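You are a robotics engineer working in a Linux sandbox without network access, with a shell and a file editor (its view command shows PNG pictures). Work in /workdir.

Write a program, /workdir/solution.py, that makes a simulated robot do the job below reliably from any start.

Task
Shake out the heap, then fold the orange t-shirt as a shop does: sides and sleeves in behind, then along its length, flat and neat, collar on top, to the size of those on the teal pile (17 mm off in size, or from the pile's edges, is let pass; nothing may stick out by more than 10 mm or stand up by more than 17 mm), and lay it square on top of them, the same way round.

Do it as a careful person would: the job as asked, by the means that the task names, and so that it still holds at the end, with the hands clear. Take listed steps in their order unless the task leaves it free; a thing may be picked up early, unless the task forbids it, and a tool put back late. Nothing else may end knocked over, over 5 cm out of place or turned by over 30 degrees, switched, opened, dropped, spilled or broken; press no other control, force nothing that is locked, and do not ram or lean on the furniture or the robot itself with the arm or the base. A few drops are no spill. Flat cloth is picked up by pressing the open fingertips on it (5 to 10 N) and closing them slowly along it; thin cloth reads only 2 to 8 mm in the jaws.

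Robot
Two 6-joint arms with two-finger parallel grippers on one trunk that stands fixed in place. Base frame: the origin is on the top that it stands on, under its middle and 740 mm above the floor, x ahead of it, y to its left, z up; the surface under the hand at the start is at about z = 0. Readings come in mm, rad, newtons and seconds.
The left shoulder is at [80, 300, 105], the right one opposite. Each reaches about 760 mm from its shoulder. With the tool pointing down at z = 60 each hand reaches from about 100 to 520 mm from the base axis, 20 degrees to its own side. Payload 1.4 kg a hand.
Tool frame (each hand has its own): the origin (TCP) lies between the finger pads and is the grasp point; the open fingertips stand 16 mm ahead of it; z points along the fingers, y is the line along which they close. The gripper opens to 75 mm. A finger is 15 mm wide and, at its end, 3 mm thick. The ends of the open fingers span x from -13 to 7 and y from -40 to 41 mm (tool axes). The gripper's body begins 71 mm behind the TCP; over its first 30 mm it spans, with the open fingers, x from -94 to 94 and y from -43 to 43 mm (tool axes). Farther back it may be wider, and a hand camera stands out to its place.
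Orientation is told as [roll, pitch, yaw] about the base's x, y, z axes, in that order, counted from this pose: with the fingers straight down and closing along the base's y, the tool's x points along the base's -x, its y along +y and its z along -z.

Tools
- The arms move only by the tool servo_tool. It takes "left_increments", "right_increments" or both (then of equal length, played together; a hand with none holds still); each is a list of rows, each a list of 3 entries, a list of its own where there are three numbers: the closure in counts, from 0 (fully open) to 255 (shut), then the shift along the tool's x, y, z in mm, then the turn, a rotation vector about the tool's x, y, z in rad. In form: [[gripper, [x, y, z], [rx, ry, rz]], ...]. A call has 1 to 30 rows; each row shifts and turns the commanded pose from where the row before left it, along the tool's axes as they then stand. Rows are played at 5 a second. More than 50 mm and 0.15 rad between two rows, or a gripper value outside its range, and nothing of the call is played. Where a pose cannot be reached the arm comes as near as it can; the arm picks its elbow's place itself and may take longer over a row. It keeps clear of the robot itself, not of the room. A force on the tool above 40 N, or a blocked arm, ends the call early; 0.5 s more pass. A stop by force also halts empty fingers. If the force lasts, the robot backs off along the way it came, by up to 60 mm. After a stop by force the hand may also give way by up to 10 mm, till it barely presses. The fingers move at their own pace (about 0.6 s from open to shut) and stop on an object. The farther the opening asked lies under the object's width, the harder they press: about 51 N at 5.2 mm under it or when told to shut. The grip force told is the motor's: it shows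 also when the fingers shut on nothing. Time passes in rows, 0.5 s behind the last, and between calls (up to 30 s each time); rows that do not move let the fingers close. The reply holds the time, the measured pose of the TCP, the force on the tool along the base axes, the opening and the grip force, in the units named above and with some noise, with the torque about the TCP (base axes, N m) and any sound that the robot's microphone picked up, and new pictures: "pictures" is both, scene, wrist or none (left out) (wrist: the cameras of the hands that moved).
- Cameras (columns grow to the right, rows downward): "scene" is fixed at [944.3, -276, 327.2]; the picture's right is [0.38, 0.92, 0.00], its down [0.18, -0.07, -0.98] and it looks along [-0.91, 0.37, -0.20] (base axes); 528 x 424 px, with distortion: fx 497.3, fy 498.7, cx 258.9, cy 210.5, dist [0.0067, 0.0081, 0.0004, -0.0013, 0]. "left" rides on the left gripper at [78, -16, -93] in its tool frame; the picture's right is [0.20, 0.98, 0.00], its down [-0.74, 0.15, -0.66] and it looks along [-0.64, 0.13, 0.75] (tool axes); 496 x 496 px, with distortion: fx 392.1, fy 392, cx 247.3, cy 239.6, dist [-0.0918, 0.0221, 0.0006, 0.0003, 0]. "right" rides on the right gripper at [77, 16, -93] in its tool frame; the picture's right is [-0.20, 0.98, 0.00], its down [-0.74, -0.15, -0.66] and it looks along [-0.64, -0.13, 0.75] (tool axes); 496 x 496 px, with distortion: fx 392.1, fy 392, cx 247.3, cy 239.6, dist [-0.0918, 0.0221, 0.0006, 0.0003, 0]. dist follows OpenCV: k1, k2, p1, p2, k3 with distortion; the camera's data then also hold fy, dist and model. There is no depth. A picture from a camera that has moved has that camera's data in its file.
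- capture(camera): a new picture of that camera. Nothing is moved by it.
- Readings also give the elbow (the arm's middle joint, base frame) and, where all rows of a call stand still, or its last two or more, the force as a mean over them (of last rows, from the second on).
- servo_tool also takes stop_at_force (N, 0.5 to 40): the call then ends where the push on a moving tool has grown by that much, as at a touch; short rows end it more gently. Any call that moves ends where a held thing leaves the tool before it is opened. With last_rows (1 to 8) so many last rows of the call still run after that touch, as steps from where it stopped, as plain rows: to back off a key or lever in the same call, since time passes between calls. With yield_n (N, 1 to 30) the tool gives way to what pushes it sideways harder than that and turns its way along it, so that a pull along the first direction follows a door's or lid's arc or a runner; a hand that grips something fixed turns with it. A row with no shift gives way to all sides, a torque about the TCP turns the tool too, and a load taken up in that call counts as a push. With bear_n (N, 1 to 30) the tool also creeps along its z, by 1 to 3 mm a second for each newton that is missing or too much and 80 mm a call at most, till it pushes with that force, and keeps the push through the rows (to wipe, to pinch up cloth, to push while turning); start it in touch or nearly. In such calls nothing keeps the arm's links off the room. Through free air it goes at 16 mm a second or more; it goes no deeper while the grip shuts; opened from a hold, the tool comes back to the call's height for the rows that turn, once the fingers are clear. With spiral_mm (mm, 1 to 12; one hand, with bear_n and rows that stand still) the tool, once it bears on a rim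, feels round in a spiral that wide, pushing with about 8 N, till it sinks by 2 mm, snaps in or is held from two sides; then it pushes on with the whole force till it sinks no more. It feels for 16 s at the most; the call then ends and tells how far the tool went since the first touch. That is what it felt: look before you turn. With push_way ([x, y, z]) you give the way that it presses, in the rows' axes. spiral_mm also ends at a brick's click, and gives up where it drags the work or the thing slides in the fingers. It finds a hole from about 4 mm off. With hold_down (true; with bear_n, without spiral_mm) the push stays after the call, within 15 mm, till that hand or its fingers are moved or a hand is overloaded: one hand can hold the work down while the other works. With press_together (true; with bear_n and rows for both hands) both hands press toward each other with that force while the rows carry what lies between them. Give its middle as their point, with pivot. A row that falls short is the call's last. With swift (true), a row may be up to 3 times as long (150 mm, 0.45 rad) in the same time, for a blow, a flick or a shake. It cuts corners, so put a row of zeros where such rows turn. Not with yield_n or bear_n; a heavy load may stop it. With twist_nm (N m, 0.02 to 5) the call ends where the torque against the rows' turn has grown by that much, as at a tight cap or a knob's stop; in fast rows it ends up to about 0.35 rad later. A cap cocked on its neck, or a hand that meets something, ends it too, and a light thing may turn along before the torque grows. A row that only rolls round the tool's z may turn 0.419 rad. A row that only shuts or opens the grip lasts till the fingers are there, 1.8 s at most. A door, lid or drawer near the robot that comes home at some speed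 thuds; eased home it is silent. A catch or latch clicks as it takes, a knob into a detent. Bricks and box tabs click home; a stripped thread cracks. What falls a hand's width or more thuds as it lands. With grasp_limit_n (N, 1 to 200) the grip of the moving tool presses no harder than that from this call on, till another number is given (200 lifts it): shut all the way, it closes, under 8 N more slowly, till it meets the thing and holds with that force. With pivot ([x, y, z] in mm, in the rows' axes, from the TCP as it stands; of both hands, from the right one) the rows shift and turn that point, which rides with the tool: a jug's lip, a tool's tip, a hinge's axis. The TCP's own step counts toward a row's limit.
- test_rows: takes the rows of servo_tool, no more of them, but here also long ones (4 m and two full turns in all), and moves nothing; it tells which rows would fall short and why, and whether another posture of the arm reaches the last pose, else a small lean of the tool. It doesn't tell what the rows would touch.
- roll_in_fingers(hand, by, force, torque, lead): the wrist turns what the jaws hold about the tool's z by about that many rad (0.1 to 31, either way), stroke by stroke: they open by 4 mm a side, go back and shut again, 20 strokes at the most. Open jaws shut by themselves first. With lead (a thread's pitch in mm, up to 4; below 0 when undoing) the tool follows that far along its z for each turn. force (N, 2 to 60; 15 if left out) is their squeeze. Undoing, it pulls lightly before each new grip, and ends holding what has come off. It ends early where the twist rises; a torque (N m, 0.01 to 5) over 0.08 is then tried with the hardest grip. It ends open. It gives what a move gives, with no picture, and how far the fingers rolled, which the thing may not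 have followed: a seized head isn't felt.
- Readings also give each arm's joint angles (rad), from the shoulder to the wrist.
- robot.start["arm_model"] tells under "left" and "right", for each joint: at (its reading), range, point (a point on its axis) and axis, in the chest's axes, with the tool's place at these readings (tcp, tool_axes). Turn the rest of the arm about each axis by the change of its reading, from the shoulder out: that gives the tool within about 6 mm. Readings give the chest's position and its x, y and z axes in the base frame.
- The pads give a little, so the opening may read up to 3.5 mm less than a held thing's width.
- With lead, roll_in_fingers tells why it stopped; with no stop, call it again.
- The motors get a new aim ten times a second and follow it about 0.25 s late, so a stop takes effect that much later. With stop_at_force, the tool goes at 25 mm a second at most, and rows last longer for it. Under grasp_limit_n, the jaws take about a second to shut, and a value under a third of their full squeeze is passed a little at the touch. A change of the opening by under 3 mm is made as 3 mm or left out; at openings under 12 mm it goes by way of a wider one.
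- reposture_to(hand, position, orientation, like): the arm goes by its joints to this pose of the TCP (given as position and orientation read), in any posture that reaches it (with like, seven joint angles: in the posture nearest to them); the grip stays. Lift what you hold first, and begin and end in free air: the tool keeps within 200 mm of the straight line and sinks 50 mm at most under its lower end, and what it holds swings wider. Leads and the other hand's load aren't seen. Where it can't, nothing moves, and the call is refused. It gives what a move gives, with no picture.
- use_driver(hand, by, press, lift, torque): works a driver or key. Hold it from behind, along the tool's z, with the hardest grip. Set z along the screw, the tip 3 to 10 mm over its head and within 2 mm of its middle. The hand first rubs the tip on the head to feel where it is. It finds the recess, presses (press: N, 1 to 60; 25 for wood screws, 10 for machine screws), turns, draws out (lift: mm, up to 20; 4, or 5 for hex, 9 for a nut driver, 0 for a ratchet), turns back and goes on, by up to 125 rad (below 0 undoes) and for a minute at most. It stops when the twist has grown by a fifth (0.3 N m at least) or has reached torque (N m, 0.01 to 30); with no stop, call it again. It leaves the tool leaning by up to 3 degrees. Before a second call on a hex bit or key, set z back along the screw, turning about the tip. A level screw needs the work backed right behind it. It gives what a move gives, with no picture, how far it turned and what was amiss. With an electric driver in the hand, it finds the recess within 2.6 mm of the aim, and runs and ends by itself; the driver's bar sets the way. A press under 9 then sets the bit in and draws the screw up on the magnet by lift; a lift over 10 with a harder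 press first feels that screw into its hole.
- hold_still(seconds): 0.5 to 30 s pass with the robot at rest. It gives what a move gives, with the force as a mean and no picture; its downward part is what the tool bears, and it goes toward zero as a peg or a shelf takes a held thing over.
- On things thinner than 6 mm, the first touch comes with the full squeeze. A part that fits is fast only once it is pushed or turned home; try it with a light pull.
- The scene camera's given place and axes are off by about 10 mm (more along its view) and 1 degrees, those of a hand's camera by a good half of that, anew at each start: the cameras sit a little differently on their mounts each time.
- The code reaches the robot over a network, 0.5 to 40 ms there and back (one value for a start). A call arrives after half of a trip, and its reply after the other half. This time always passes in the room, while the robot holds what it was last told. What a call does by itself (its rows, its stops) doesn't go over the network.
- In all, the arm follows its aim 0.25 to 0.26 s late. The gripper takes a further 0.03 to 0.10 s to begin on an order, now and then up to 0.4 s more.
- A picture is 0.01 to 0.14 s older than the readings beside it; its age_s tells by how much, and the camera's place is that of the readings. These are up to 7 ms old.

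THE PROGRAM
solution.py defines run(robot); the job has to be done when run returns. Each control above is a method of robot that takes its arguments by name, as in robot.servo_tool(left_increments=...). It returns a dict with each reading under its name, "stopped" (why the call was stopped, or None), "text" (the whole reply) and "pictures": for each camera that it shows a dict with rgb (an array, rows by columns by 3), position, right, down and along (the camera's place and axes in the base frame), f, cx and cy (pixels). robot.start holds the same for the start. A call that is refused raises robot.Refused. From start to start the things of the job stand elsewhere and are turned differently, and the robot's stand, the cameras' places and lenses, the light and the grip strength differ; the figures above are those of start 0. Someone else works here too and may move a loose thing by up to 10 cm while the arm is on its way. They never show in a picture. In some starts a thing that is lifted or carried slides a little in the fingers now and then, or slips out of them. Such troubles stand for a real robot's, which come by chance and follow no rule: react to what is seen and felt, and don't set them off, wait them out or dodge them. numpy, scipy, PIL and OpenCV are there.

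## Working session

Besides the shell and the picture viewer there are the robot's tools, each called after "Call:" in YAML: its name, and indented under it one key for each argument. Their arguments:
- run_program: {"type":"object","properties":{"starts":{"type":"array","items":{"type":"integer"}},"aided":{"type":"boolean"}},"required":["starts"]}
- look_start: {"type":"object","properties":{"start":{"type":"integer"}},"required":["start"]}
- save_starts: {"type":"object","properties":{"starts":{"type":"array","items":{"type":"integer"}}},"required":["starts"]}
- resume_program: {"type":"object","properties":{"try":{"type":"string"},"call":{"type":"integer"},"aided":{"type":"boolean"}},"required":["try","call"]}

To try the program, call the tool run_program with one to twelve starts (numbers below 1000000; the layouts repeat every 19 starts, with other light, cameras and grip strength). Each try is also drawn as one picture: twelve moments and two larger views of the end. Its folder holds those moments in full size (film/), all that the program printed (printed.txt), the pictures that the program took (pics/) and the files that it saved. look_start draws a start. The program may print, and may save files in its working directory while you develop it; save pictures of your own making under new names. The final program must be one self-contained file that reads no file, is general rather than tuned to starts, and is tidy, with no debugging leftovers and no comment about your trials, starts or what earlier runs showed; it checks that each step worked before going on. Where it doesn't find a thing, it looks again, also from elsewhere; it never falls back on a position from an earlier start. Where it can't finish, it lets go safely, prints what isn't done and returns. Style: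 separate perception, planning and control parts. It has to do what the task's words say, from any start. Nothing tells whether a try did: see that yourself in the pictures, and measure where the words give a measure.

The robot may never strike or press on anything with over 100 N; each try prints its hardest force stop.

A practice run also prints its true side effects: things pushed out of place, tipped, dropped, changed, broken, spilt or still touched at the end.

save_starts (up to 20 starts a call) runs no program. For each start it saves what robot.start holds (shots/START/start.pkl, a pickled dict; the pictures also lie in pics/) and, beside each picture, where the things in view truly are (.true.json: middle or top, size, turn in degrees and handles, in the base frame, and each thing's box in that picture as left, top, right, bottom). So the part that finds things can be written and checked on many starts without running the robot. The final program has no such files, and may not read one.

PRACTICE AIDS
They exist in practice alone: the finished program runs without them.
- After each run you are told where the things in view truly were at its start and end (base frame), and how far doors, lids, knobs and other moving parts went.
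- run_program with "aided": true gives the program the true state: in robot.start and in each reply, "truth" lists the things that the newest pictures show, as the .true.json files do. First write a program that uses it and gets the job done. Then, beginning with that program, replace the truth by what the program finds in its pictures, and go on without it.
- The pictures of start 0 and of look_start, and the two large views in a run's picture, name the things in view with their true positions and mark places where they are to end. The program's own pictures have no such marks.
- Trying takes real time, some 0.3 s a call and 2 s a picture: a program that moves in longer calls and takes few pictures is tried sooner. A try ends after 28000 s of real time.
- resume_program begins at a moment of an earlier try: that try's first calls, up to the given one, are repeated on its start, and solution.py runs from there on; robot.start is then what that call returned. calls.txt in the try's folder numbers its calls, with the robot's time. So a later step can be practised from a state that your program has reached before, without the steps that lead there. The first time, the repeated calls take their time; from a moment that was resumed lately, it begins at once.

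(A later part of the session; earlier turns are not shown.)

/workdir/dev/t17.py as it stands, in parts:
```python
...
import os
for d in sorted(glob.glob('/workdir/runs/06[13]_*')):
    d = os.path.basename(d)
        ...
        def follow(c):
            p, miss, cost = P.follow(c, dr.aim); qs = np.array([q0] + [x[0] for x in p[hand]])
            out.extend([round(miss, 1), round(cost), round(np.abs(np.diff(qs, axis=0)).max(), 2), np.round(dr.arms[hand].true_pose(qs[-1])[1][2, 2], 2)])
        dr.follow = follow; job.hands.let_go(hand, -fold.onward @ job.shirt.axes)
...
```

```bash
cd /workdir; cp solution.py sol_v4_tidy.py; sed -e "s#06\[13\]_\*#063_start112#" -e "s#out.extend(#print([(np.round(dr.arms[hand].true_pose(x)[0]-g.tip,0).tolist()) for x,g in zip(qs[1:],c[hand])]); out.extend(#" dev/t17.py > /tmp/t18.py; python3 /tmp/t18.py
```

```text
[[-0.0, -0.0, -0.0], [-0.0, -0.0, -0.0], [-0.0, -0.0, -0.0], [-0.0, -0.0, -0.0], [0.0, -0.0, 0.0], [0.0, -0.0, 0.0], [1.0, -3.0, 5.0], [0.0, 0.0, 0.0], [0.0, -0.0, -0.0], [0.0, -0.0, -0.0], [-0.0, 0.0, -0.0]]
start112 -1 l 9.6 4 0.2 -1.0 | [[-0.0, 0.0, -0.0], [-0.0, 0.0, -0.0], [-0.0, 0.0, -0.0], [-0.0, 0.0, -0.0], [-0.0, 0.0, -0.0], [0.0, -0.0, 0.0], [0.0, -0.0, 0.0], [0.0, -0.0, 0.0], [0.0, -0.0, -0.0], [0.0, -0.0, -0.0], [-0.0, 0.0, -0.0]]
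start112 1 l 0.2 8 0.16 -1.0
```

Call:
run_program:
  starts: [131,132,133,134,135,136,137,138,139,140,142,143]

```text
start 131: the program ran to its end; ended at 465 s after 253 calls; force stops 0; side effects: none; picture: runs/069_start131/film.png
truly, at the start (base frame, mm): orange t-shirt middle [282.0, -1.0, 2.0], its own corners (two of the hem, then the upper outer ends) [[512.0, 167.0, 2.0], [515.0, -165.0, 2.0], [169.0, -254.0, 3.0], [165.0, 250.0, 3.0]], the middle of its top edge [79.0, -3.0, 2.0], 100% lying open; folded teal t-shirt middle [344.0, 417.0, 31.0], turned 72.0 degrees; folded teal t-shirt middle [335.0, 415.0, 10.0], turned 69.0 degrees
truly, at the end (base frame, mm): orange t-shirt middle [359.0, 407.0, 54.0], its own corners (two of the hem, then the upper outer ends) [[282.0, 369.0, 47.0], [321.0, 494.0, 47.0], [306.0, 372.0, 63.0], [370.0, 414.0, 46.0]], the middle of its top edge [243.0, 444.0, 43.0], 28% lying open; folded teal t-shirt middle [344.0, 417.0, 31.0], turned 72.0 degrees; folded teal t-shirt middle [335.0, 415.0, 10.0], turned 69.0 degrees
The shirt lies on the pile, 232 by 186 mm and at most 32 mm thick; its edges are at most 5 mm off the pile's.

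start 132: the program ran to its end; ended at 706 s after 321 calls; force stops 0; side effects: none; picture: runs/069_start132/film.png
truly, at the start (base frame, mm): orange t-shirt middle [458.0, -324.0, 2.0], its own corners (two of the hem, then the upper outer ends) [[452.0, -39.0, 2.0], [727.0, -227.0, 2.0], [601.0, -562.0, 3.0], [185.0, -276.0, 3.0]], the middle of its top edge [343.0, -491.0, 2.0], 100% lying open; folded teal t-shirt middle [215.0, 96.0, 31.0], turned 131.0 degrees; folded teal t-shirt middle [208.0, 89.0, 10.0], turned 128.0 degrees
truly, at the end (base frame, mm): orange t-shirt middle [229.0, 106.0, 55.0], its own corners (two of the hem, then the upper outer ends) [[224.0, 23.0, 47.0], [137.0, 95.0, 47.0], [222.0, 49.0, 60.0], [252.0, 126.0, 50.0]], the middle of its top edge [143.0, 23.0, 43.0], 28% lying open; folded teal t-shirt middle [215.0, 96.0, 31.0], turned 131.0 degrees; folded teal t-shirt middle [208.0, 89.0, 10.0], turned 128.0 degrees
The shirt lies on the pile, 238 by 188 mm and at most 33 mm thick; its edges are at most 9 mm off the pile's.

start 133: the program ran to its end; ended at 544 s after 284 calls; force stops 0; side effects: none; picture: runs/069_start133/film.png
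truly, at the start (base frame, mm): orange t-shirt middle [287.0, 12.0, 2.0], its own corners (two of the hem, then the upper outer ends) [[547.0, 129.0, 2.0], [481.0, -197.0, 2.0], [124.0, -212.0, 3.0], [225.0, 282.0, 3.0]], the middle of its top edge [88.0, 53.0, 2.0], 100% lying open; folded teal t-shirt middle [335.0, 462.0, 31.0], turned 76.0 degrees; folded teal t-shirt middle [326.0, 462.0, 10.0], turned 74.0 degrees
truly, at the end (base frame, mm): orange t-shirt middle [348.0, 452.0, 54.0], its own corners (two of the hem, then the upper outer ends) [[267.0, 402.0, 48.0], [304.0, 535.0, 48.0], [286.0, 401.0, 62.0], [350.0, 470.0, 46.0]], the middle of its top edge [232.0, 479.0, 43.0], 27% lying open; folded teal t-shirt middle [335.0, 461.0, 31.0], turned 76.0 degrees; folded teal t-shirt middle [326.0, 462.0, 10.0], turned 74.0 degrees
The shirt lies on the pile, 236 by 183 mm and at most 32 mm thick; its edges are at most 9 mm off the pile's.

start 134: the program ran to its end; ended at 538 s after 292 calls; force stops 0; side effects: none; picture: runs/069_start134/film.png
truly, at the start (base frame, mm): orange t-shirt middle [302.0, -85.0, 2.0], its own corners (two of the hem, then the upper outer ends) [[525.0, 92.0, 2.0], [541.0, -241.0, 2.0], [199.0, -343.0, 3.0], [175.0, 161.0, 3.0]], the middle of its top edge [99.0, -95.0, 2.0], 100% lying open; folded teal t-shirt middle [360.0, 358.0, 31.0], turned 72.0 degrees; folded teal t-shirt middle [350.0, 356.0, 10.0], turned 69.0 degrees
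truly, at the end (base frame, mm): orange t-shirt middle [372.0, 349.0, 53.0], its own corners (two of the hem, then the upper outer ends) [[286.0, 303.0, 47.0], [320.0, 431.0, 47.0], [322.0, 310.0, 62.0], [374.0, 382.0, 46.0]], the middle of its top edge [258.0, 382.0, 43.0], 29% lying open; folded teal t-shirt middle [360.0, 358.0, 31.0], turned 72.0 degrees; folded teal t-shirt middle [350.0, 356.0, 10.0], turned 69.0 degrees
The shirt lies on the pile, 231 by 192 mm and at most 30 mm thick; its edges are at most 6 mm off the pile's.

start 135: the program ran to its end; ended at 495 s after 277 calls; force stops 0; side effects: none; picture: runs/069_start135/film.png
truly, at the start (base frame, mm): orange t-shirt middle [288.0, -26.0, 2.0], its own corners (two of the hem, then the upper outer ends) [[514.0, 147.0, 2.0], [524.0, -186.0, 2.0], [181.0, -282.0, 3.0], [166.0, 223.0, 3.0]], the middle of its top edge [85.0, -32.0, 2.0], 100% lying open; folded teal t-shirt middle [337.0, 416.0, 31.0], turned 76.0 degrees; folded teal t-shirt middle [328.0, 416.0, 10.0], turned 73.0 degrees
truly, at the end (base frame, mm): orange t-shirt middle [355.0, 404.0, 55.0], its own corners (two of the hem, then the upper outer ends) [[278.0, 370.0, 47.0], [318.0, 489.0, 48.0], [285.0, 368.0, 64.0], [364.0, 414.0, 46.0]], the middle of its top edge [243.0, 441.0, 43.0], 27% lying open; folded teal t-shirt middle [337.0, 416.0, 31.0], turned 76.0 degrees; folded teal t-shirt middle [328.0, 416.0, 10.0], turned 73.0 degrees
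The shirt lies on the pile, 237 by 198 mm and at most 32 mm thick; its edges are at most 6 mm off the pile's.

start 136: the program ran to its end; ended at 752 s after 346 calls; force stops 1, the hardest at 40 N; side effects: none; picture: runs/069_start136/film.png
truly, at the start (base frame, mm): orange t-shirt middle [399.0, -358.0, 2.0], its own corners (two of the hem, then the upper outer ends) [[443.0, -76.0, 2.0], [680.0, -310.0, 2.0], [498.0, -617.0, 3.0], [138.0, -262.0, 3.0]], the middle of its top edge [256.0, -502.0, 2.0], 100% lying open; folded teal t-shirt middle [250.0, 57.0, 31.0], turned 132.0 degrees; folded teal t-shirt middle [243.0, 50.0, 10.0], turned 130.0 degrees
truly, at the end (base frame, mm): orange t-shirt middle [261.0, 65.0, 55.0], its own corners (two of the hem, then the upper outer ends) [[257.0, -19.0, 47.0], [178.0, 60.0, 46.0], [261.0, -12.0, 65.0], [268.0, 87.0, 54.0]], the middle of its top edge [179.0, -20.0, 43.0], 27% lying open; folded teal t-shirt middle [250.0, 57.0, 31.0], turned 132.0 degrees; folded teal t-shirt middle [243.0, 50.0, 10.0], turned 130.0 degrees
The shirt lies on the pile, 231 by 184 mm and at most 32 mm thick; its edges are at most 5 mm off the pile's.

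start 137: the program ran to its end; ended at 733 s after 331 calls; force stops 0; side effects: none; picture: runs/069_start137/film.png
truly, at the start (base frame, mm): orange t-shirt middle [291.0, -32.0, 2.0], its own corners (two of the hem, then the upper outer ends) [[520.0, 138.0, 2.0], [525.0, -195.0, 2.0], [180.0, -286.0, 3.0], [172.0, 218.0, 3.0]], the middle of its top edge [88.0, -35.0, 2.0], 100% lying open; folded teal t-shirt middle [257.0, 483.0, 31.0], turned 71.0 degrees; folded teal t-shirt middle [248.0, 481.0, 10.0], turned 69.0 degrees
truly, at the end (base frame, mm): orange t-shirt middle [273.0, 474.0, 55.0], its own corners (two of the hem, then the upper outer ends) [[190.0, 433.0, 47.0], [232.0, 553.0, 47.0], [214.0, 430.0, 60.0], [279.0, 507.0, 47.0]], the middle of its top edge [163.0, 506.0, 43.0], 27% lying open; folded teal t-shirt middle [257.0, 483.0, 31.0], turned 71.0 degrees; folded teal t-shirt middle [248.0, 481.0, 10.0], turned 69.0 degrees
The shirt lies on the pile, 230 by 190 mm and at most 34 mm thick; its edges are at most 6 mm off the pile's.

start 138: the program ran to its end; ended at 472 s after 260 calls; force stops 0; side effects: none; picture: runs/069_start138/film.png
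truly, at the start (base frame, mm): orange t-shirt middle [277.0, 8.0, 2.0], its own corners (two of the hem, then the upper outer ends) [[502.0, 183.0, 2.0], [514.0, -150.0, 2.0], [171.0, -249.0, 3.0], [153.0, 256.0, 3.0]], the middle of its top edge [74.0, 0.0, 2.0], 100% lying open; folded teal t-shirt middle [352.0, 366.0, 31.0], turned 92.0 degrees; folded teal t-shirt middle [342.0, 361.0, 10.0], turned 90.0 degrees
truly, at the end (base frame, mm): orange t-shirt middle [366.0, 361.0, 55.0], its own corners (two of the hem, then the upper outer ends) [[300.0, 298.0, 48.0], [303.0, 434.0, 52.0], [317.0, 306.0, 67.0], [373.0, 395.0, 47.0]], the middle of its top edge [250.0, 359.0, 43.0], 26% lying open; folded teal t-shirt middle [352.0, 366.0, 31.0], turned 92.0 degrees; folded teal t-shirt middle [342.0, 361.0, 10.0], turned 90.0 degrees
The shirt lies on the pile, 226 by 184 mm and at most 32 mm thick; its edges are at most 2 mm off the pile's.

start 139: the program ran to its end; ended at 514 s after 282 calls; force stops 0; side effects: none; picture: runs/069_start139/film.png
truly, at the start (base frame, mm): orange t-shirt middle [297.0, -73.0, 2.0], its own corners (two of the hem, then the upper outer ends) [[528.0, 94.0, 2.0], [529.0, -239.0, 2.0], [183.0, -326.0, 3.0], [181.0, 179.0, 3.0]], the middle of its top edge [94.0, -74.0, 2.0], 100% lying open; folded teal t-shirt middle [396.0, 424.0, 31.0], turned 89.0 degrees; folded teal t-shirt middle [386.0, 422.0, 10.0], turned 87.0 degrees
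truly, at the end (base frame, mm): orange t-shirt middle [417.0, 420.0, 54.0], its own corners (two of the hem, then the upper outer ends) [[350.0, 354.0, 47.0], [354.0, 483.0, 47.0], [367.0, 365.0, 63.0], [434.0, 430.0, 48.0]], the middle of its top edge [299.0, 420.0, 43.0], 27% lying open; folded teal t-shirt middle [396.0, 424.0, 31.0], turned 89.0 degrees; folded teal t-shirt middle [386.0, 422.0, 10.0], turned 87.0 degrees
The shirt lies on the pile, 230 by 188 mm and at most 32 mm thick; its edges are at most 4 mm off the pile's.

start 140: the program ran to its end; ended at 596 s after 313 calls; force stops 0; side effects: none; picture: runs/069_start140/film.png
truly, at the start (base frame, mm): orange t-shirt middle [275.0, 18.0, 2.0], its own corners (two of the hem, then the upper outer ends) [[521.0, 161.0, 2.0], [489.0, -170.0, 2.0], [136.0, -223.0, 3.0], [185.0, 280.0, 3.0]], the middle of its top edge [73.0, 37.0, 2.0], 100% lying open; folded teal t-shirt middle [357.0, 452.0, 31.0], turned 79.0 degrees; folded teal t-shirt middle [347.0, 454.0, 10.0], turned 76.0 degrees
truly, at the end (base frame, mm): orange t-shirt middle [367.0, 444.0, 55.0], its own corners (two of the hem, then the upper outer ends) [[298.0, 400.0, 47.0], [319.0, 522.0, 47.0], [309.0, 389.0, 61.0], [374.0, 469.0, 46.0]], the middle of its top edge [252.0, 463.0, 43.0], 26% lying open; folded teal t-shirt middle [357.0, 453.0, 31.0], turned 78.0 degrees; folded teal t-shirt middle [348.0, 454.0, 10.0], turned 76.0 degrees
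The shirt lies on the pile, 231 by 172 mm and at most 32 mm thick; its edges are at most 13 mm off the pile's.

start 142: the program ran to its end; ended at 524 s after 288 calls; force stops 0; side effects: none; picture: runs/069_start142/film.png
truly, at the start (base frame, mm): orange t-shirt middle [277.0, 8.0, 2.0], its own corners (two of the hem, then the upper outer ends) [[520.0, 157.0, 2.0], [495.0, -175.0, 2.0], [143.0, -235.0, 3.0], [181.0, 269.0, 3.0]], the middle of its top edge [75.0, 24.0, 2.0], 100% lying open; folded teal t-shirt middle [272.0, 439.0, 31.0], turned 125.0 degrees; folded teal t-shirt middle [268.0, 434.0, 10.0], turned 123.0 degrees
truly, at the end (base frame, mm): orange t-shirt middle [293.0, 452.0, 55.0], its own corners (two of the hem, then the upper outer ends) [[284.0, 363.0, 47.0], [206.0, 462.0, 47.0], [289.0, 385.0, 63.0], [300.0, 455.0, 47.0]], the middle of its top edge [201.0, 384.0, 43.0], 28% lying open; folded teal t-shirt middle [272.0, 439.0, 31.0], turned 125.0 degrees; folded teal t-shirt middle [268.0, 434.0, 10.0], turned 123.0 degrees
The shirt lies on the pile, 228 by 190 mm and at most 30 mm thick; its edges are at most 7 mm off the pile's.

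start 143: the program ran to its end; ended at 564 s after 298 calls; force stops 0; side effects: none; picture: runs/069_start143/film.png
truly, at the start (base frame, mm): orange t-shirt middle [295.0, -71.0, 2.0], its own corners (two of the hem, then the upper outer ends) [[497.0, 131.0, 2.0], [550.0, -198.0, 2.0], [222.0, -339.0, 3.0], [141.0, 159.0, 3.0]], the middle of its top edge [95.0, -104.0, 2.0], 100% lying open; folded teal t-shirt middle [302.0, 387.0, 31.0], turned 63.0 degrees; folded teal t-shirt middle [293.0, 383.0, 10.0], turned 61.0 degrees
truly, at the end (base frame, mm): orange t-shirt middle [312.0, 380.0, 55.0], its own corners (two of the hem, then the upper outer ends) [[211.0, 367.0, 48.0], [274.0, 471.0, 48.0], [247.0, 348.0, 65.0], [334.0, 368.0, 47.0]], the middle of its top edge [211.0, 428.0, 43.0], 26% lying open; folded teal t-shirt middle [302.0, 388.0, 31.0], turned 63.0 degrees; folded teal t-shirt middle [293.0, 384.0, 10.0], turned 61.0 degrees
The shirt lies on the pile, 224 by 184 mm and at most 30 mm thick; its edges are at most 4 mm off the pile's.
```

```bash
cd /workdir; S="131 132 133 134 135 136 137 138 139 140 142 143"; for s in $S; do OMP_NUM_THREADS=1 OPENBLAS_NUM_THREADS=1 python3 dev/t16.py 069_start$s > /tmp/o$s.txt 2>&1 & done; wait; for s in $S; do cut -c1-200 /tmp/o$s.txt; done; python3 - <<'E'
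import cv2, numpy as np
ims=[]
for s in (131,132,133,134,135,136,137,138,139,140,142,143):
    m=cv2.imread(f'/tmp/m_{s}.png'); m=np.zeros((320,1120,3),np.uint8) if m is None else m
    m=np.hstack([m[:,:280],m[:,560:840]]).copy(); cv2.putText(m,str(s),(5,20),0,0.7,(0,255,255),2); ims.append(m)
cv2.imwrite('/workdir/tmp.png', np.vstack([np.hstack(ims[k:k+3]) for k in range(0,12,3)]))
E
cat runs/069_start136/calls.txt | grep -v 'servo_tool$'; cat runs/069_start136/printed.txt
```

```text
069_start131 misfit 0.36 rounds [94, 242, 285]
  pile 94 [346.4 417.3] -0.31 231 190
  pile 242 [346.  417.4] -0.31 231 190
  final 285 u -114 116 v -94 92 [(-90, 91), (-94, 90), (-93, 90), (-91, 88), (-94, 84)] [(-105, 110), (-105, 116), (-101, 115)]
  packet [255, 259] [398.4  -0.3] -0.73 235 182
069_start132 misfit 0.33 rounds [79, 250, 296, 315, 334, 353]
  pile 79 [218.1  97. ] 0.72 228 190
  pile 250 [218.2  97. ] 0.72 228 188
  final 296 u -119 115 v -96 93 [(-85, 85), (-94, 90), (-94, 93), (-93, 91), (-84, 90)] [(-95, 115), (-99, 112), (-107, 103)]
  final 315 u -120 114 v -94 94 [(-88, 87), (-94, 90), (-94, 93), (-93, 91), (-82, 91)] [(-98, 113), (-101, 112), (-107, 103)]
  final 334 u -120 114 v -94 93 [(-88, 87), (-94, 90), (-94, 93), (-91, 93), (-82, 91)] [(-98, 113), (-101, 112), (-107, 103)]
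  final 353 u -122 114 v -94 94 [(-88, 88), (-93, 90), (-93, 93), (-91, 93), (-81, 91)] [(-98, 113), (-102, 110), (-108, 103)]
  packet [270] [ 454.  -212.9] -0.4 238 187
069_start133 misfit 0.32 rounds [94, 272, 318]
  pile 94 [339.4 460.8] -0.23 228 190
  pile 272 [339.3 460.7] -0.23 228 190
  final 318 u -122 114 v -98 86 [(-94, 85), (-96, 85), (-93, 85), (-88, 82), (-87, 81)] [(-117, 107), (-108, 113), (-108, 109)]
  packet [285, 292] [386.7  22.3] -0.71 234 174
069_start134 misfit 0.32 rounds [96, 278, 325]
  pile 96 [362.2 359.4] -0.3 229 188
  pile 278 [362.1 358.6] -0.31 230 188
  final 325 u -119 114 v -99 93 [(-97, 88), (-97, 90), (-97, 93), (-93, 91), (-88, 88)] [(-111, 109), (-105, 113), (-104, 110)]
  packet [292, 299] [412.5 -22.3] -0.6 230 188
069_start135 misfit 0.33 rounds [93, 248, 292, 310]
  pile 93 [342.1 415.4] -0.25 230 190
  pile 248 [341.7 415.8] -0.25 229 190
  final 292 u -118 124 v -100 98 [(-85, 88), (-91, 94), (-93, 87), (-93, 81), (-99, 70)] [(-105, 109), (-99, 119), (-95, 109)]
  final 310 u -118 120 v -100 96 [(-85, 88), (-90, 94), (-93, 87), (-93, 81), (-99, 70)] [(-105, 109), (-99, 118), (-95, 110)]
  packet [262, 266] [404.  -20.7] -0.68 230 179
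069_start136 misfit 0.33 rounds [81, 320, 362, 381]
  pile 81 [253.2  58.3] 0.75 228 187
  pile 320 [253.3  57.9] 0.76 228 187
  final 362 u -116 112 v -94 90 [(-85, 88), (-94, 88), (-88, 88), (-82, 87), (-81, 81)] [(-98, 109), (-102, 112), (-102, 109)]
  final 381 u -118 112 v -94 90 [(-85, 88), (-94, 90), (-87, 90), (-84, 87), (-82, 81)] [(-102, 109), (-104, 112), (-104, 109)]
  packet [336] [ 489.3 -255.6] -0.37 239 179
069_start137 misfit 0.34 rounds [93, 243, 273, 317, 334, 350, 367]
  pile 93 [262.3 481.1] -0.32 225 188
  pile 243 [262.4 481.4] -0.32 225 187
  pile 273 [262.  480.8] -0.32 225 187
  final 317 u -116 115 v -99 88 [(-96, 88), (-96, 88), (-94, 87), (-88, 88), (-87, 82)] [(-107, 95), (-104, 107), (-104, 115)]
  final 334 u -114 115 v -99 90 [(-97, 88), (-96, 90), (-96, 87), (-90, 88), (-88, 81)] [(-105, 95), (-102, 106), (-102, 115)]
  final 350 u -113 115 v -99 92 [(-96, 88), (-96, 90), (-94, 87), (-88, 88), (-88, 81)] [(-104, 95), (-101, 107), (-102, 115)]
  final 367 u -113 116 v -100 92 [(-96, 90), (-96, 90), (-94, 87), (-88, 88), (-88, 81)] [(-105, 95), (-99, 107), (-101, 116)]
  packet [287, 291] [396.9 -22.5] -0.73 229 182
069_start138 misfit 0.33 rounds [94, 250, 292]
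  pile 94 [356.3 367.3] 0.04 229 188
  pile 250 [353.8 367.2] 0.04 229 188
  final 292 u -113 112 v -93 92 [(-87, 90), (-93, 90), (-93, 85), (-90, 85), (-87, 79)] [(-105, 101), (-104, 107), (-99, 112)]
  packet [262, 267] [376.3  24.8] -0.64 228 180
069_start139 misfit 0.32 rounds [95, 272, 314]
  pile 95 [397.7 424.6] 0.01 227 188
  pile 272 [400.6 424.7] 0.0 226 187
  final 314 u -114 116 v -93 94 [(-90, 93), (-93, 91), (-91, 90), (-87, 87), (-87, 81)] [(-105, 106), (-102, 115), (-101, 115)]
  packet [284, 288] [395.6  14.8] -0.7 231 180
069_start140 misfit 0.34 rounds [95, 262, 307, 330, 351]
  pile 95 [359.9 452. ] -0.18 225 188
  pile 262 [360.4 452.2] -0.18 227 188
  final 307 u -122 109 v -100 81 [(-100, 75), (-96, 76), (-93, 79), (-87, 81), (-84, 78)] [(-116, 92), (-110, 104), (-105, 109)]
  final 330 u -122 110 v -96 81 [(-96, 79), (-93, 79), (-91, 79), (-87, 81), (-85, 78)] [(-114, 91), (-108, 104), (-107, 110)]
  final 351 u -122 110 v -92 81 [(-88, 79), (-90, 81), (-88, 81), (-85, 81), (-84, 78)] [(-113, 91), (-108, 104), (-107, 110)]
  packet [274, 282] [381.   37.3] -0.77 231 174
069_start142 misfit 0.36 rounds [94, 258, 305, 323]
  pile 94 [276.1 440.3] 0.63 229 191
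  pile 258 [276.2 440.4] 0.63 229 191
  final 305 u -107 124 v -94 99 [(-91, 91), (-94, 94), (-94, 96), (-88, 99), (-84, 90)] [(-87, 121), (-90, 122), (-96, 118)]
  final 323 u -107 122 v -94 98 [(-90, 91), (-94, 94), (-93, 93), (-88, 93), (-82, 90)] [(-89, 121), (-90, 121), (-96, 118)]
  packet [272, 280] [412.   -8.2] 0.26 230 182
069_start143 misfit 0.33 rounds [96, 286, 333]
  pile 96 [301.7 387.5] -0.45 229 188
  pile 286 [302.  387.5] -0.45 229 188
  final 333 u -113 109 v -92 93 [(-88, 88), (-91, 90), (-88, 87), (-85, 85), (-82, 79)] [(-102, 103), (-99, 109), (-104, 107)]
  packet [300, 307] [389.2 -10.7] -0.77 221 176
100 152.3 s reposture_to
102 155.8 s reposture_to
The shirt lies on the pile, 231 by 184 mm and at most 32 mm thick; its edges are at most 5 mm off the pile's.
```

View /workdir/tmp.png

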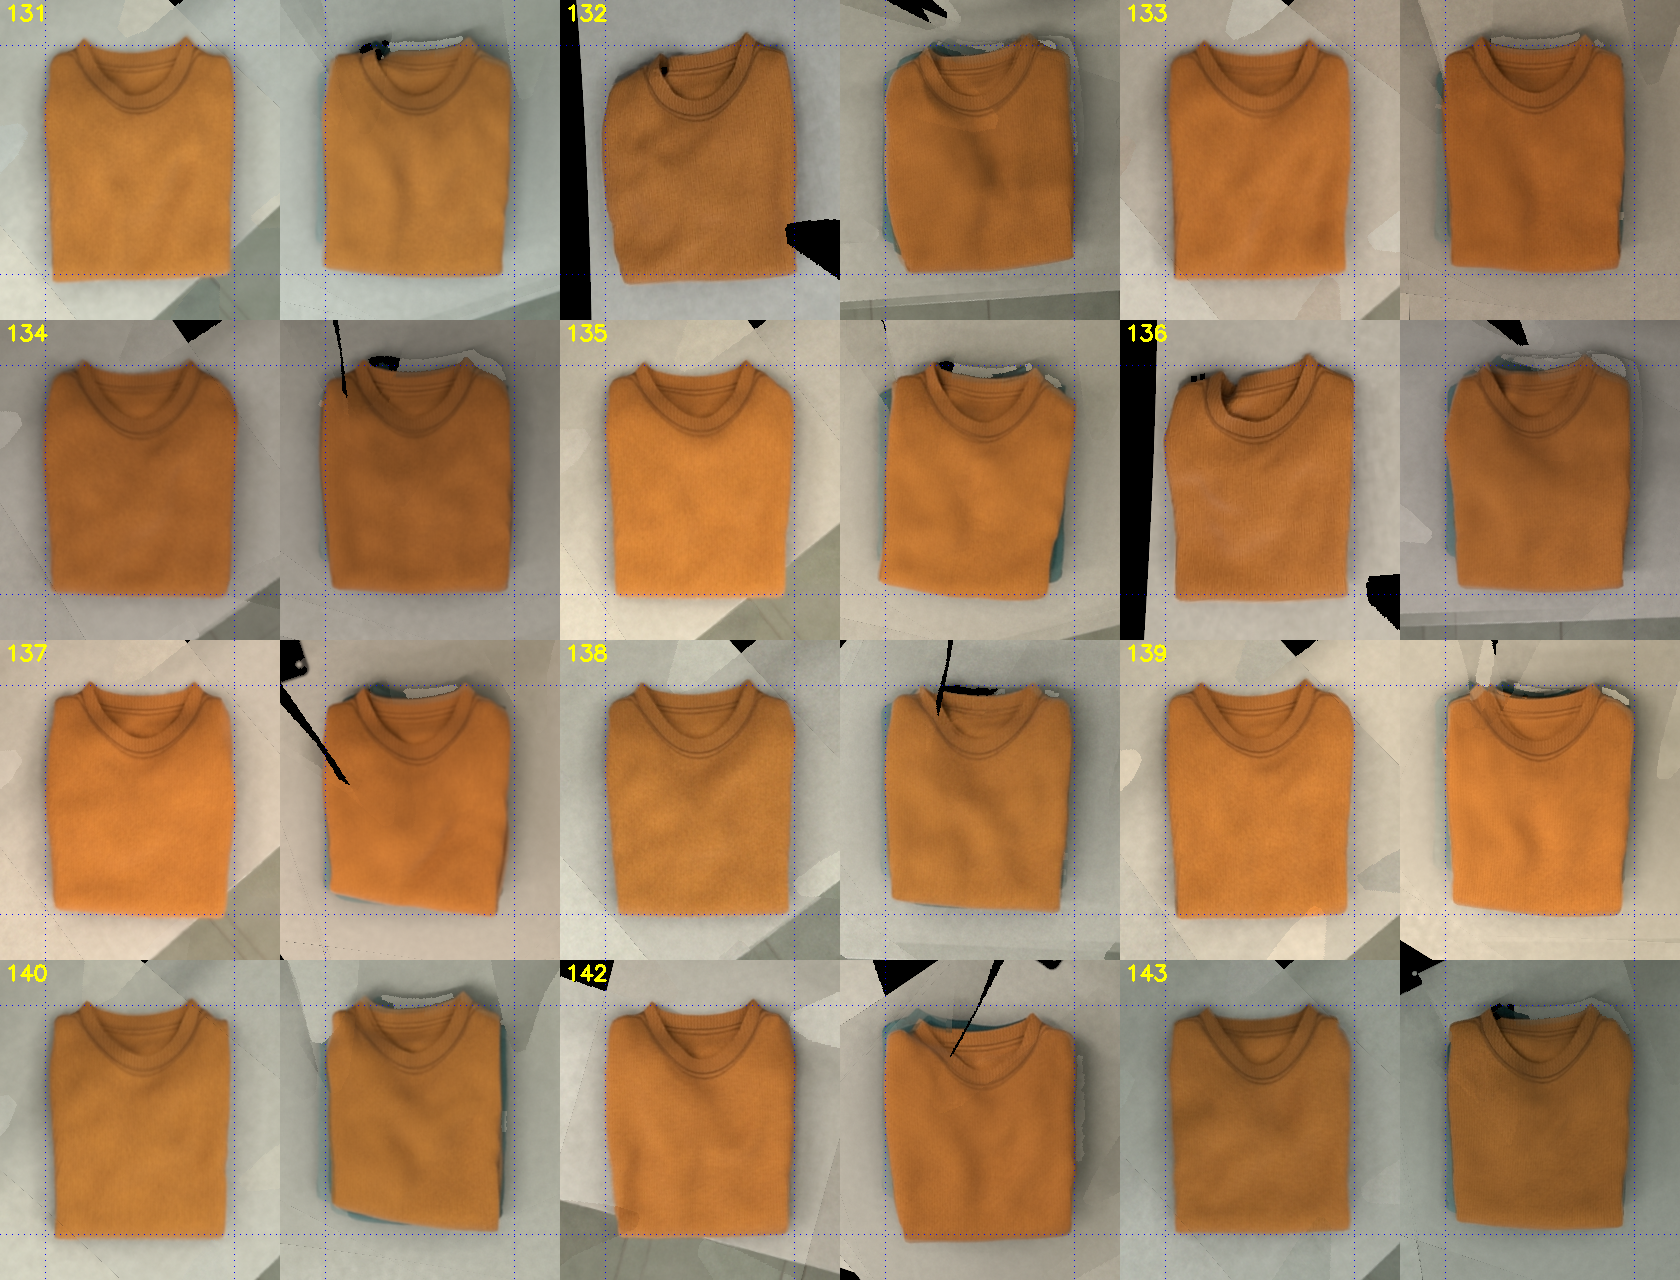

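```bash
cd /workdir; sed -n 78,112p runs/069_start136/calls.txt | awk '{printf "%s:%s%s  ", $1, $2, ($4=="servo_tool"?"":$4)}'; echo; ls runs/069_start136/film; ls runs/069_start136/pics/*.png | sed -n 85,115p | xargs -n1 basename | tr '\n' ' '; cat src/b4_room.py; grep -E 'R (slide|FAIL|shirt|anchor|==)' runs/063_start117/log.txt runs/061_start79/log.txt | cut -c1-220 | head -40
```

```text
78:97.6  79:98.3  80:99.1  81:100.5  82:101.2  83:101.9  84:103.1  85:103.8  86:104.6  87:106.0  88:106.7  89:107.5  90:110.0  91:114.5  92:115.2  93:115.9  94:144.3  95:147.2  96:148.5  97:149.2  98:150.2  99:151.6  100:152.3reposture_to  101:155.1  102:155.8reposture_to  103:158.1  104:158.8  105:159.5  106:160.9  107:161.7  108:162.4  109:163.6  110:164.3  111:165.1  112:166.4  
00_0s.png
01_23s.png
02_49s.png
03_83s.png
04_105s.png
05_161s.png
06_205s.png
07_262s.png
08_328s.png
09_468s.png
10_616s.png
11_752s.png
162_right.png 165_left.png 166_left.png 170_right.png 171_right.png 172_right.png 182_right.png 183_right.png 185_right.png 186_right.png 195_right.png 196_right.png 207_right.png 208_right.png 210_right.png 211_right.png 219_right.png 220_right.png 222_right.png 223_right.png 232_right.png 233_right.png 236_left.png 237_left.png 241_right.png 242_right.png 245_left.png 246_left.png 260_right.png 261_right.png 263_right.png 

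# ---------------------------------------------------------------- planning: where the cloth should lie

class Room:
    """Finds places for the cloth: on the table, clear of the robot and the pile, and handy for the arms."""
    PLATE = np.array([[-40, -98], [40, -98], [40, 0], [40, 98], [-40, 98]])
    OVERHANG, CLEAR = 30.0, 8.0

    def __init__(self, arms, shirt):
        self.postures = Postures(arms, body_gap=30.0)
        pole = Postures.POLE[0, :2] + 45 * heading(np.linspace(-1.5, 1.5, 7)).T
        self.robot = np.vstack([pole] + [arm.foot + self.PLATE for arm in arms.values()])
        self.table, self.pile = np.vstack([self.robot, shirt.world(OUTLINE)]), None

    def set_pile(self, pile):
        """The table is known to reach all round the robot, the pile and the shirt's first place."""
        corners = pile.frame.world(pile.outline * 1.02)
        self.pile = np.vstack(np.linspace(corners, np.roll(corners, 1, 0), 6))
        self.table = cv2.convexHull(np.float32(np.vstack([self.table, corners])))[:, 0].astype(float)
        self.postures.obstacles = pile_as_balls(pile)

    def holds(self, frame, outline, from_robot, from_pile):
        if nearest_edge(frame.world(outline), self.table)[0].max() > self.OVERHANG:
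            return False
        return all(cv2.pointPolygonTest(np.float32(outline), point, True) < -clear
                   for points, clear in ((self.robot, from_robot), (self.pile, from_pile))
                   for point in frame.local(points).tolist())

    def best_place(self, frame, outline, angles, shifts, strains, limit, from_pile=CLEAR):
        """The frame in which the greatest of the strains and the way there are least; None if all pass the limit."""
        corners, middle = frame.world(outline), (outline.min(0) + outline.max(0)) / 2
        places = [Frame(frame.world(middle) + shift, frame.angle + angle).at(-middle)
                  for *shift, angle in itertools.product(shifts, shifts, angles)]
        efforts = np.array([0.15 * np.linalg.norm(place.world(outline) - corners, axis=1).mean() for place in places])
        best, lowest = None, np.inf
        for k in np.argsort(efforts):
            bound = min(limit, lowest - efforts[k] - 3)
            if bound <= 0:
                break
            halfway = frame.toward(places[k], 2)[1]
            if self.holds(places[k], outline, self.CLEAR, from_pile) and self.holds(halfway, outline, -20.0, -20.0):
                strain = worst_strain(strains, self.postures, places[k], bound)
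                if strain < bound:
                    best, lowest = places[k], strain + efforts[k]
        return best


def side_strain(side):
    """A strain tells how much more a move costs, with the cloth in some frame, than where it is easy."""
    return lambda postures, shirt, limit: SideFold(side).plan(postures, shirt, limit + SideFold.EASY)[0] - SideFold.EASY


def collar_strain(length, width, middle=0.0):
    def strain(postures, frame, limit):
        outline = CollarFold(Piece(frame.at([middle, 0]), length, width)).outline()
        return postures.search(outline, limit + CollarFold.EASY)[0] - CollarFold.EASY
    return strain


def carry_strain(packet, pile, toes):
    def strain(postures, frame, limit):
        outline = Carry(postures.arms, replace(packet, frame=frame), pile, toes).outline()
        return postures.search(outline, limit + Carry.EASY)[0] - Carry.EASY
    return strain


def tolerant(strain, angle):
    """The strain that is left if the cloth ends up turned by this much either way."""
    def either_way(postures, frame, limit):
        first = strain(postures, frame.at([0, 0], angle), limit)
        return first if first >= limit else max(first, strain(postures, frame.at([0, 0], -angle), limit))
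    return either_way


def worst_strain(strains, postures, frame, limit):
    worst = 0.0
    for strain in strains:
        if worst < limit:
            worst = max(worst, strain(postures, frame, limit))
    return worst


def plan_slide(postures, piece, end, z):
    """How a piece is best taken to another frame: pulled by two hands, or else by one that leads it."""
    start, inner = piece.frame, np.array([piece.length, piece.width]) / 2 - 40
    way = start.toward(end, 2)[1].axes @ (end.origin - start.origin)
    options = []
    if piece.length < 300:                  # the fingers stand on its two ridges, not in the groove between them
        options += [(20 * abs(lag - 0.2), {hand: (np.zeros(2), np.pi / 2 - lag * np.sign(end.angle - start.angle))})
                    for hand in HANDS for lag in (0.0, 0.2, 0.45)]
    else:
        points = [inner * (u, v) for u in (-0.8, -0.3, 0.3, 1) for v in ((-1, 1) if piece.width > 250 else (0,))]
        for pair in itertools.permutations(points, 2):
            if np.linalg.norm(pair[0] - pair[1]) > 200:
                pulled = cv2.convexHull(np.float32([*pair, *(point - 10 * way for point in pair)]))
                pushed = [min(0, cv2.pointPolygonTest(pulled, corner, True)) for corner in piece.outline.tolist()]
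                options += [(0.2 * np.linalg.norm(pushed), dict(zip(HANDS, zip(pair, (line, line)))))
                            for line in (0.0, np.pi / 2)]
        moment = (end.angle - start.angle) * (piece.length ** 2 + piece.width ** 2) / 12
        for point in itertools.product(*np.linspace(-inner, inner, 9).T):
            astray = abs(point[0] * way[1] - point[1] * way[0] - moment) - 0.4 * way @ point
            options += [(170 + 0.5 * astray / max(np.linalg.norm(way), 1.0), {hand: (np.array(point), 0.0)})
                        for hand in HANDS]
    best, lowest = None, np.inf
    for penalty, presses in sorted(options, key=lambda option: option[0]):
        if penalty < lowest:
            slide = Slide(start, end, presses, z)
            cost = postures.search(slide.outline(), 40.0)[0]
            if cost < 40 and cost + penalty < lowest:
                best, lowest = slide, cost + penalty
    return best
runs/063_start117/log.txt:R == step 0 finding the shirt and the pile at call 0 t 0 real 0
runs/063_start117/log.txt:R == step 1 laying the shirt out within reach at call 77 t 96 real 125
runs/063_start117/log.txt:R shirt 93 (258,-503,0.79) [] 
runs/063_start117/log.txt:R slide 93 (410,-349,0.79) -> (430,-349,0.79) {'left': ([177.0, 126.0], 0.0), 'right': ([-142.0, -126.0], 0.0)}
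runs/063_start117/log.txt:R shirt 116 (265,-501,0.79) [] 
runs/063_start117/log.txt:R == step 2 folding in a side and its sleeve at call 116 t 178 real 303
runs/063_start117/log.txt:R == step 3 folding in a side and its sleeve at call 139 t 232 real 564
runs/063_start117/log.txt:R == step 4 folding the shirt along its length at call 160 t 284 real 789
runs/063_start117/log.txt:R shirt 166 (258,-488,0.73) [-1, 1] [(-84, 88), (-84, 84), (-82, 82), (-80, 82), (-80, 82), (-76, 84), (-68, 82)]
runs/063_start117/log.txt:R slide 166 (411,-348,0.74) -> (361,-273,0.44) {'right': ([-44.0, 45.0], 0.0)}
runs/063_start117/log.txt:R shirt 181 (184,-372,0.43) [-1, 1] [(-84, 86), (-82, 84), (-80, 84), (-79, 82), (-83, 80), (-81, 76), (-77, 72)]
runs/063_start117/log.txt:R == step 5 turning it the same way round as the pile at call 216 t 457 real 1261
runs/063_start117/log.txt:R slide 216 (524,-215,3.57) -> (464,-275,6.13) None
runs/063_start117/log.txt:R slide 216 (524,-215,3.57) -> (494,-245,4.85) {'right': ([0.0, 0.0], np.float64(1.4))}
runs/063_start117/log.txt:R slide 236 (506,-226,4.75) -> (416,-226,5.58) {'right': ([0.0, 0.0], np.float64(1.4))}
runs/063_start117/log.txt:R slide 252 (445,-221,5.44) -> (475,-251,6.02) {'right': ([0.0, 0.0], np.float64(1.4))}
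runs/063_start117/log.txt:R == step 6 laying it on the pile at call 268 t 609 real 1581
runs/063_start117/log.txt:R == step 7 flattening it square on the pile at call 305 t 676 real 1857
runs/061_start79/log.txt:R == step 0 finding the shirt and the pile at call 0 t 0 real 0
runs/061_start79/log.txt:R == step 1 laying the shirt out within reach at call 9 t 11 real 12
runs/061_start79/log.txt:R shirt 20 (259,-503,0.80) [] 
runs/061_start79/log.txt:R slide 20 (411,-348,0.80) -> (431,-348,0.80) {'left': ([177.0, 126.0], 0.0), 'right': ([-142.0, -126.0], 0.0)}
runs/061_start79/log.txt:R shirt 38 (268,-502,0.79) [] 
runs/061_start79/log.txt:R == step 2 folding in a side and its sleeve at call 38 t 84 real 141
runs/061_start79/log.txt:R == step 3 folding in a side and its sleeve at call 57 t 136 real 335
runs/061_start79/log.txt:R == step 4 folding the shirt along its length at call 75 t 184 real 521
runs/061_start79/log.txt:R shirt 79 (262,-485,0.74) [-1, 1] [(-76, 86), (-76, 84), (-80, 82), (-82, 81), (-82, 82), (-82, 83), (-80, 86)]
runs/061_start79/log.txt:R slide 79 (414,-344,0.73) -> (364,-269,0.43) {'right': ([-44.0, 40.0], 0.0)}
runs/061_start79/log.txt:R shirt 91 (184,-366,0.43) [-1, 1] [(-76, 82), (-76, 80), (-78, 84), (-80, 84), (-84, 82), (-88, 80), (-87, 78)]
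```

View /workdir/runs/069_start136/film.png

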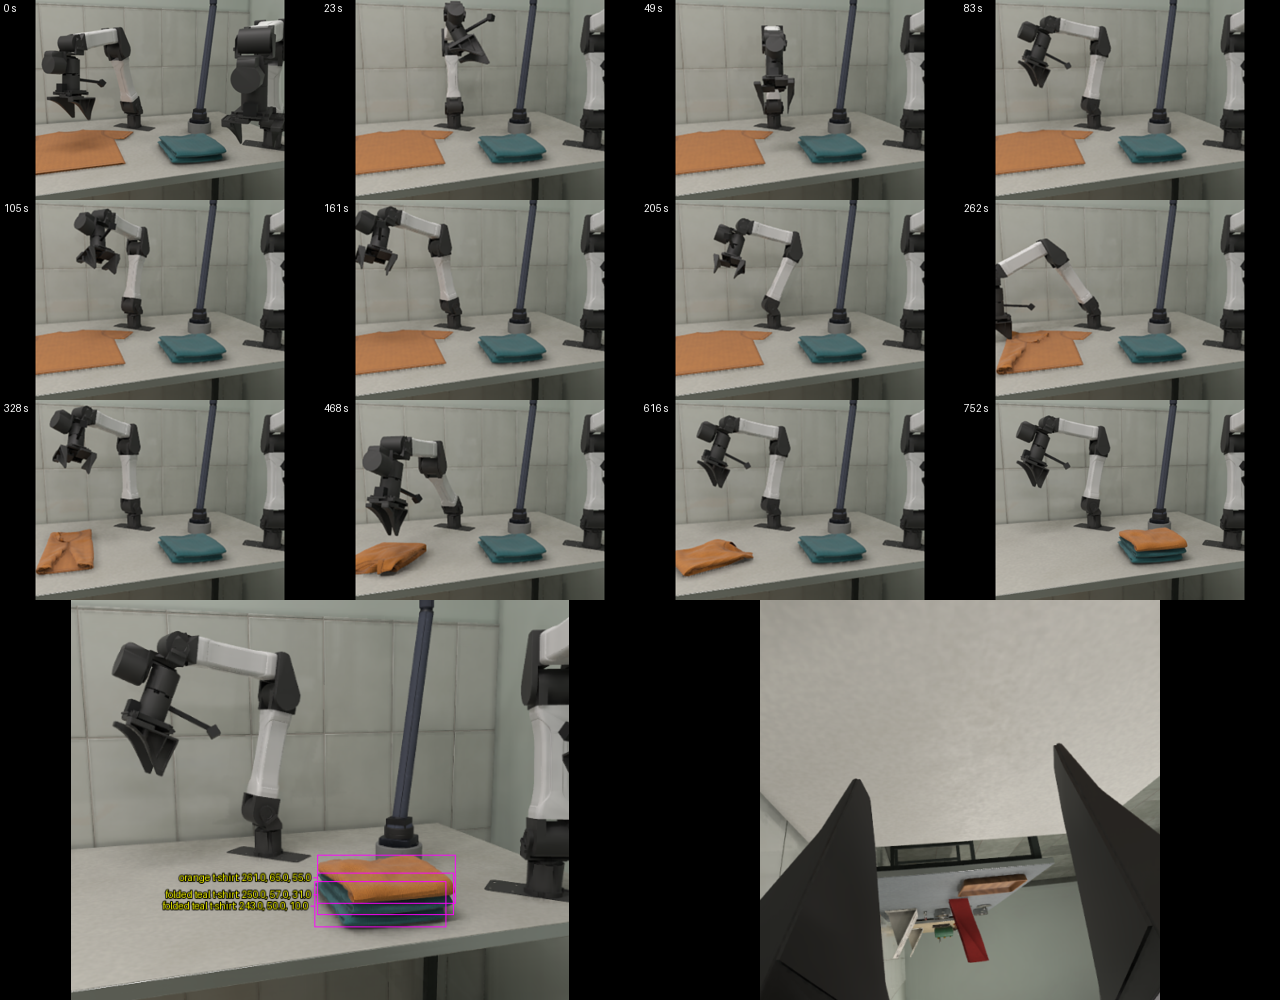

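```bash
cd /workdir; cat > solution.py <<'E'
def run(robot):
    print(robot.start['stopped']); print(robot.start['text'])
    robot.capture(camera="scene"); robot.capture(camera="right"); robot.capture(camera="left")
E
grep -A14 'R slide 93' runs/063_start117/log.txt | cut -c1-220
```

```text
R slide 93 (410,-349,0.79) -> (430,-349,0.79) {'left': ([177.0, 126.0], 0.0), 'right': ([-142.0, -126.0], 0.0)}
  [94] travel<park<prepare          t=145.8 real=241 l aim[279.5 406.  194.7] off[ 1.4  1.3 -0.1] z[ 22  14 -97] F[ 0.1 -0.2  0. ] e=1.59 w=75.0 
R   plan ['slide', 'slide_to'] 10 []
  [95] travel<begin<slide           t=148.9 real=243 l aim[ 444.7 -134.4   73. ] off[-0.2 -0.6  8.4] z[ 36 -36 -86] F[-0.6 -0.2  0.2] e=0.53 w=75.0 
  [95] travel<begin<slide           t=148.9 real=243 r aim[ 400.2 -538.2   73. ] off[-1.2  3.9  2.3] z[  8  -7 -99] F[-1.1  0.9  0.3] e=0.97 w=75.0 
  [96] move<descend<slide           t=150.3 real=244 l aim[ 444.7 -134.4   28. ] off[-1.8 -0.8  0.9] z[ 32 -32 -89] F[ 1.3 -1.8  0.4] e=0.58 w=75.0 
  [96] move<descend<slide           t=150.3 real=244 r aim[ 400.3 -538.2   28. ] off[-0.4  1.2  3.4] z[   1   -2 -100] F[-2.8  0.7 -0.6] e=0.93 w=75.0 
  [97] move<slide<slide_to          t=151.1 real=245 l aim[ 445.9 -133.8   11. ] off[ 0.4 -2.7  7.7] z[ 31 -31 -90] F[ 0.1 -0.4  0. ] e=0.55 w=75.0 
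  [97] move<slide<slide_to          t=151.1 real=245 r aim[ 400.5 -539.    11. ] off[1.4 0.  5.1] z[   1   -1 -100] F[-1.9  1.1 -0.4] e=0.93 w=75.0 
  [98] move<slide<slide_to          t=152.8 real=261 l aim[ 450.4 -115.1  -32.5] off[  2.2 -16.8  35.1] z[ 30 -30 -91] F[-3.5  0.7  6. ] e=0.54 w=74.8 
  [98] move<slide<slide_to          t=152.8 real=261 r aim[ 422.8 -541.2  -14.9] off[-7.7  0.5 17.4] z[   0   -1 -100] F[-2.6  0.2  4.5] e=0.83 w=75.0 
  [99] follow<rise<slide            t=154.2 real=270 l aim[ 452.5 -131.9   77.6] off[ 0.7 -1.8 -5.7] z[ 37 -36 -86] F[ 3.4 -2.1  0.8] e=0.52 w=75.0 
  [99] follow<rise<slide            t=154.2 real=270 r aim[ 415.  -540.6   77.5] off[ 1.5 -2.6 -3.5] z[ 11 -11 -99] F[-2.5  1.4 -0.7] e=0.89 w=75.0 
  [100] travel<park<look_at          t=157.0 real=273 l aim[279.5 406.  194.7] off[-3.8 -1.4 -1.2] z[ 22  14 -96] F[ 0.5  0.5 -0.1] e=1.62 w=75.0 
  [101] travel<look_from<look_at     t=159.2 real=276 r aim[ 357.1 -466.1  277.7] off[ 1.6 -2.1 -2.3] z[ 53  -1 -85] F[ 0.3  0.1 -0.2] e=1.43 w=75.0 
```

Call:
resume_program:
  try: "069_start136"
  call: 98

```text
start 136: the program ran to its end; ended at 150 s after 3 calls; force stops 1, the hardest at 40 N; side effects: tee is still touched; picture: runs/070_start136/film.png
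truly, at the start (base frame, mm): orange t-shirt middle [399.0, -358.0, 2.0], its own corners (two of the hem, then the upper outer ends) [[443.0, -76.0, 2.0], [680.0, -310.0, 2.0], [498.0, -617.0, 3.0], [138.0, -262.0, 3.0]], the middle of its top edge [256.0, -502.0, 2.0], 100% lying open; folded teal t-shirt middle [250.0, 57.0, 31.0], turned 132.0 degrees; folded teal t-shirt middle [243.0, 50.0, 10.0], turned 130.0 degrees
truly, at the end (base frame, mm): orange t-shirt middle [398.0, -357.0, 2.0], its own corners (two of the hem, then the upper outer ends) [[441.0, -75.0, 2.0], [679.0, -308.0, 2.0], [498.0, -616.0, 3.0], [138.0, -263.0, 2.0]], the middle of its top edge [257.0, -502.0, 2.0], 100% lying open; folded teal t-shirt middle [243.0, 50.0, 10.0], turned 130.0 degrees; folded teal t-shirt middle [250.0, 57.0, 31.0], turned 132.0 degrees
stopped in row 2 (left hand): the force on the tool passed its limit at 40 N (the readings are from after the stop); the commanded pose is now the measured one
clock: 150.2
left_position: [431.1, -135.6, 28.4]
left_orientation: [-0.058, -0.452, -0.756]
left_wrist_force: [1.8, -2.2, 1.5]
left_torque: [0.05, -0.01, 0.01]
left_gripper_width: 75.1
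left_grasp_force: 0.2
left_joint angles: [0.853, 1.119, 0.0, 0.52, 1.047, 1.557, 0.089]
left_elbow: [229.0, 106.1, 219.9]
right_position: [406.1, -521.7, 24.2]
right_orientation: [-0.024, 0.099, -0.735]
right_wrist_force: [2.1, -0.9, 0.1]
right_torque: [-0.01, -0.01, 0.0]
right_gripper_width: 75.1
right_grasp_force: 0.1
right_joint angles: [-0.583, 0.901, 0.0, 0.951, 1.393, 1.58, 0.152]
right_elbow: [248.9, -425.0, 269.0]
left joints allow a turn about the tool's z of: [2.094, -1.92]
right joints allow a turn about the tool's z of: [1.92, -2.269]
chest position: [0.2, -0.0, 105.2]
chest axes: [[1.0, 0.0, 0.0], [0.0, 1.0, 0.0], [0.0, 0.0, 1.0]]
stops so far: 1, the hardest at 40 N
stopped in row 2 (left hand): the force on the tool passed its limit at 40 N (the readings are from after the stop); the commanded pose is now the measured one
```

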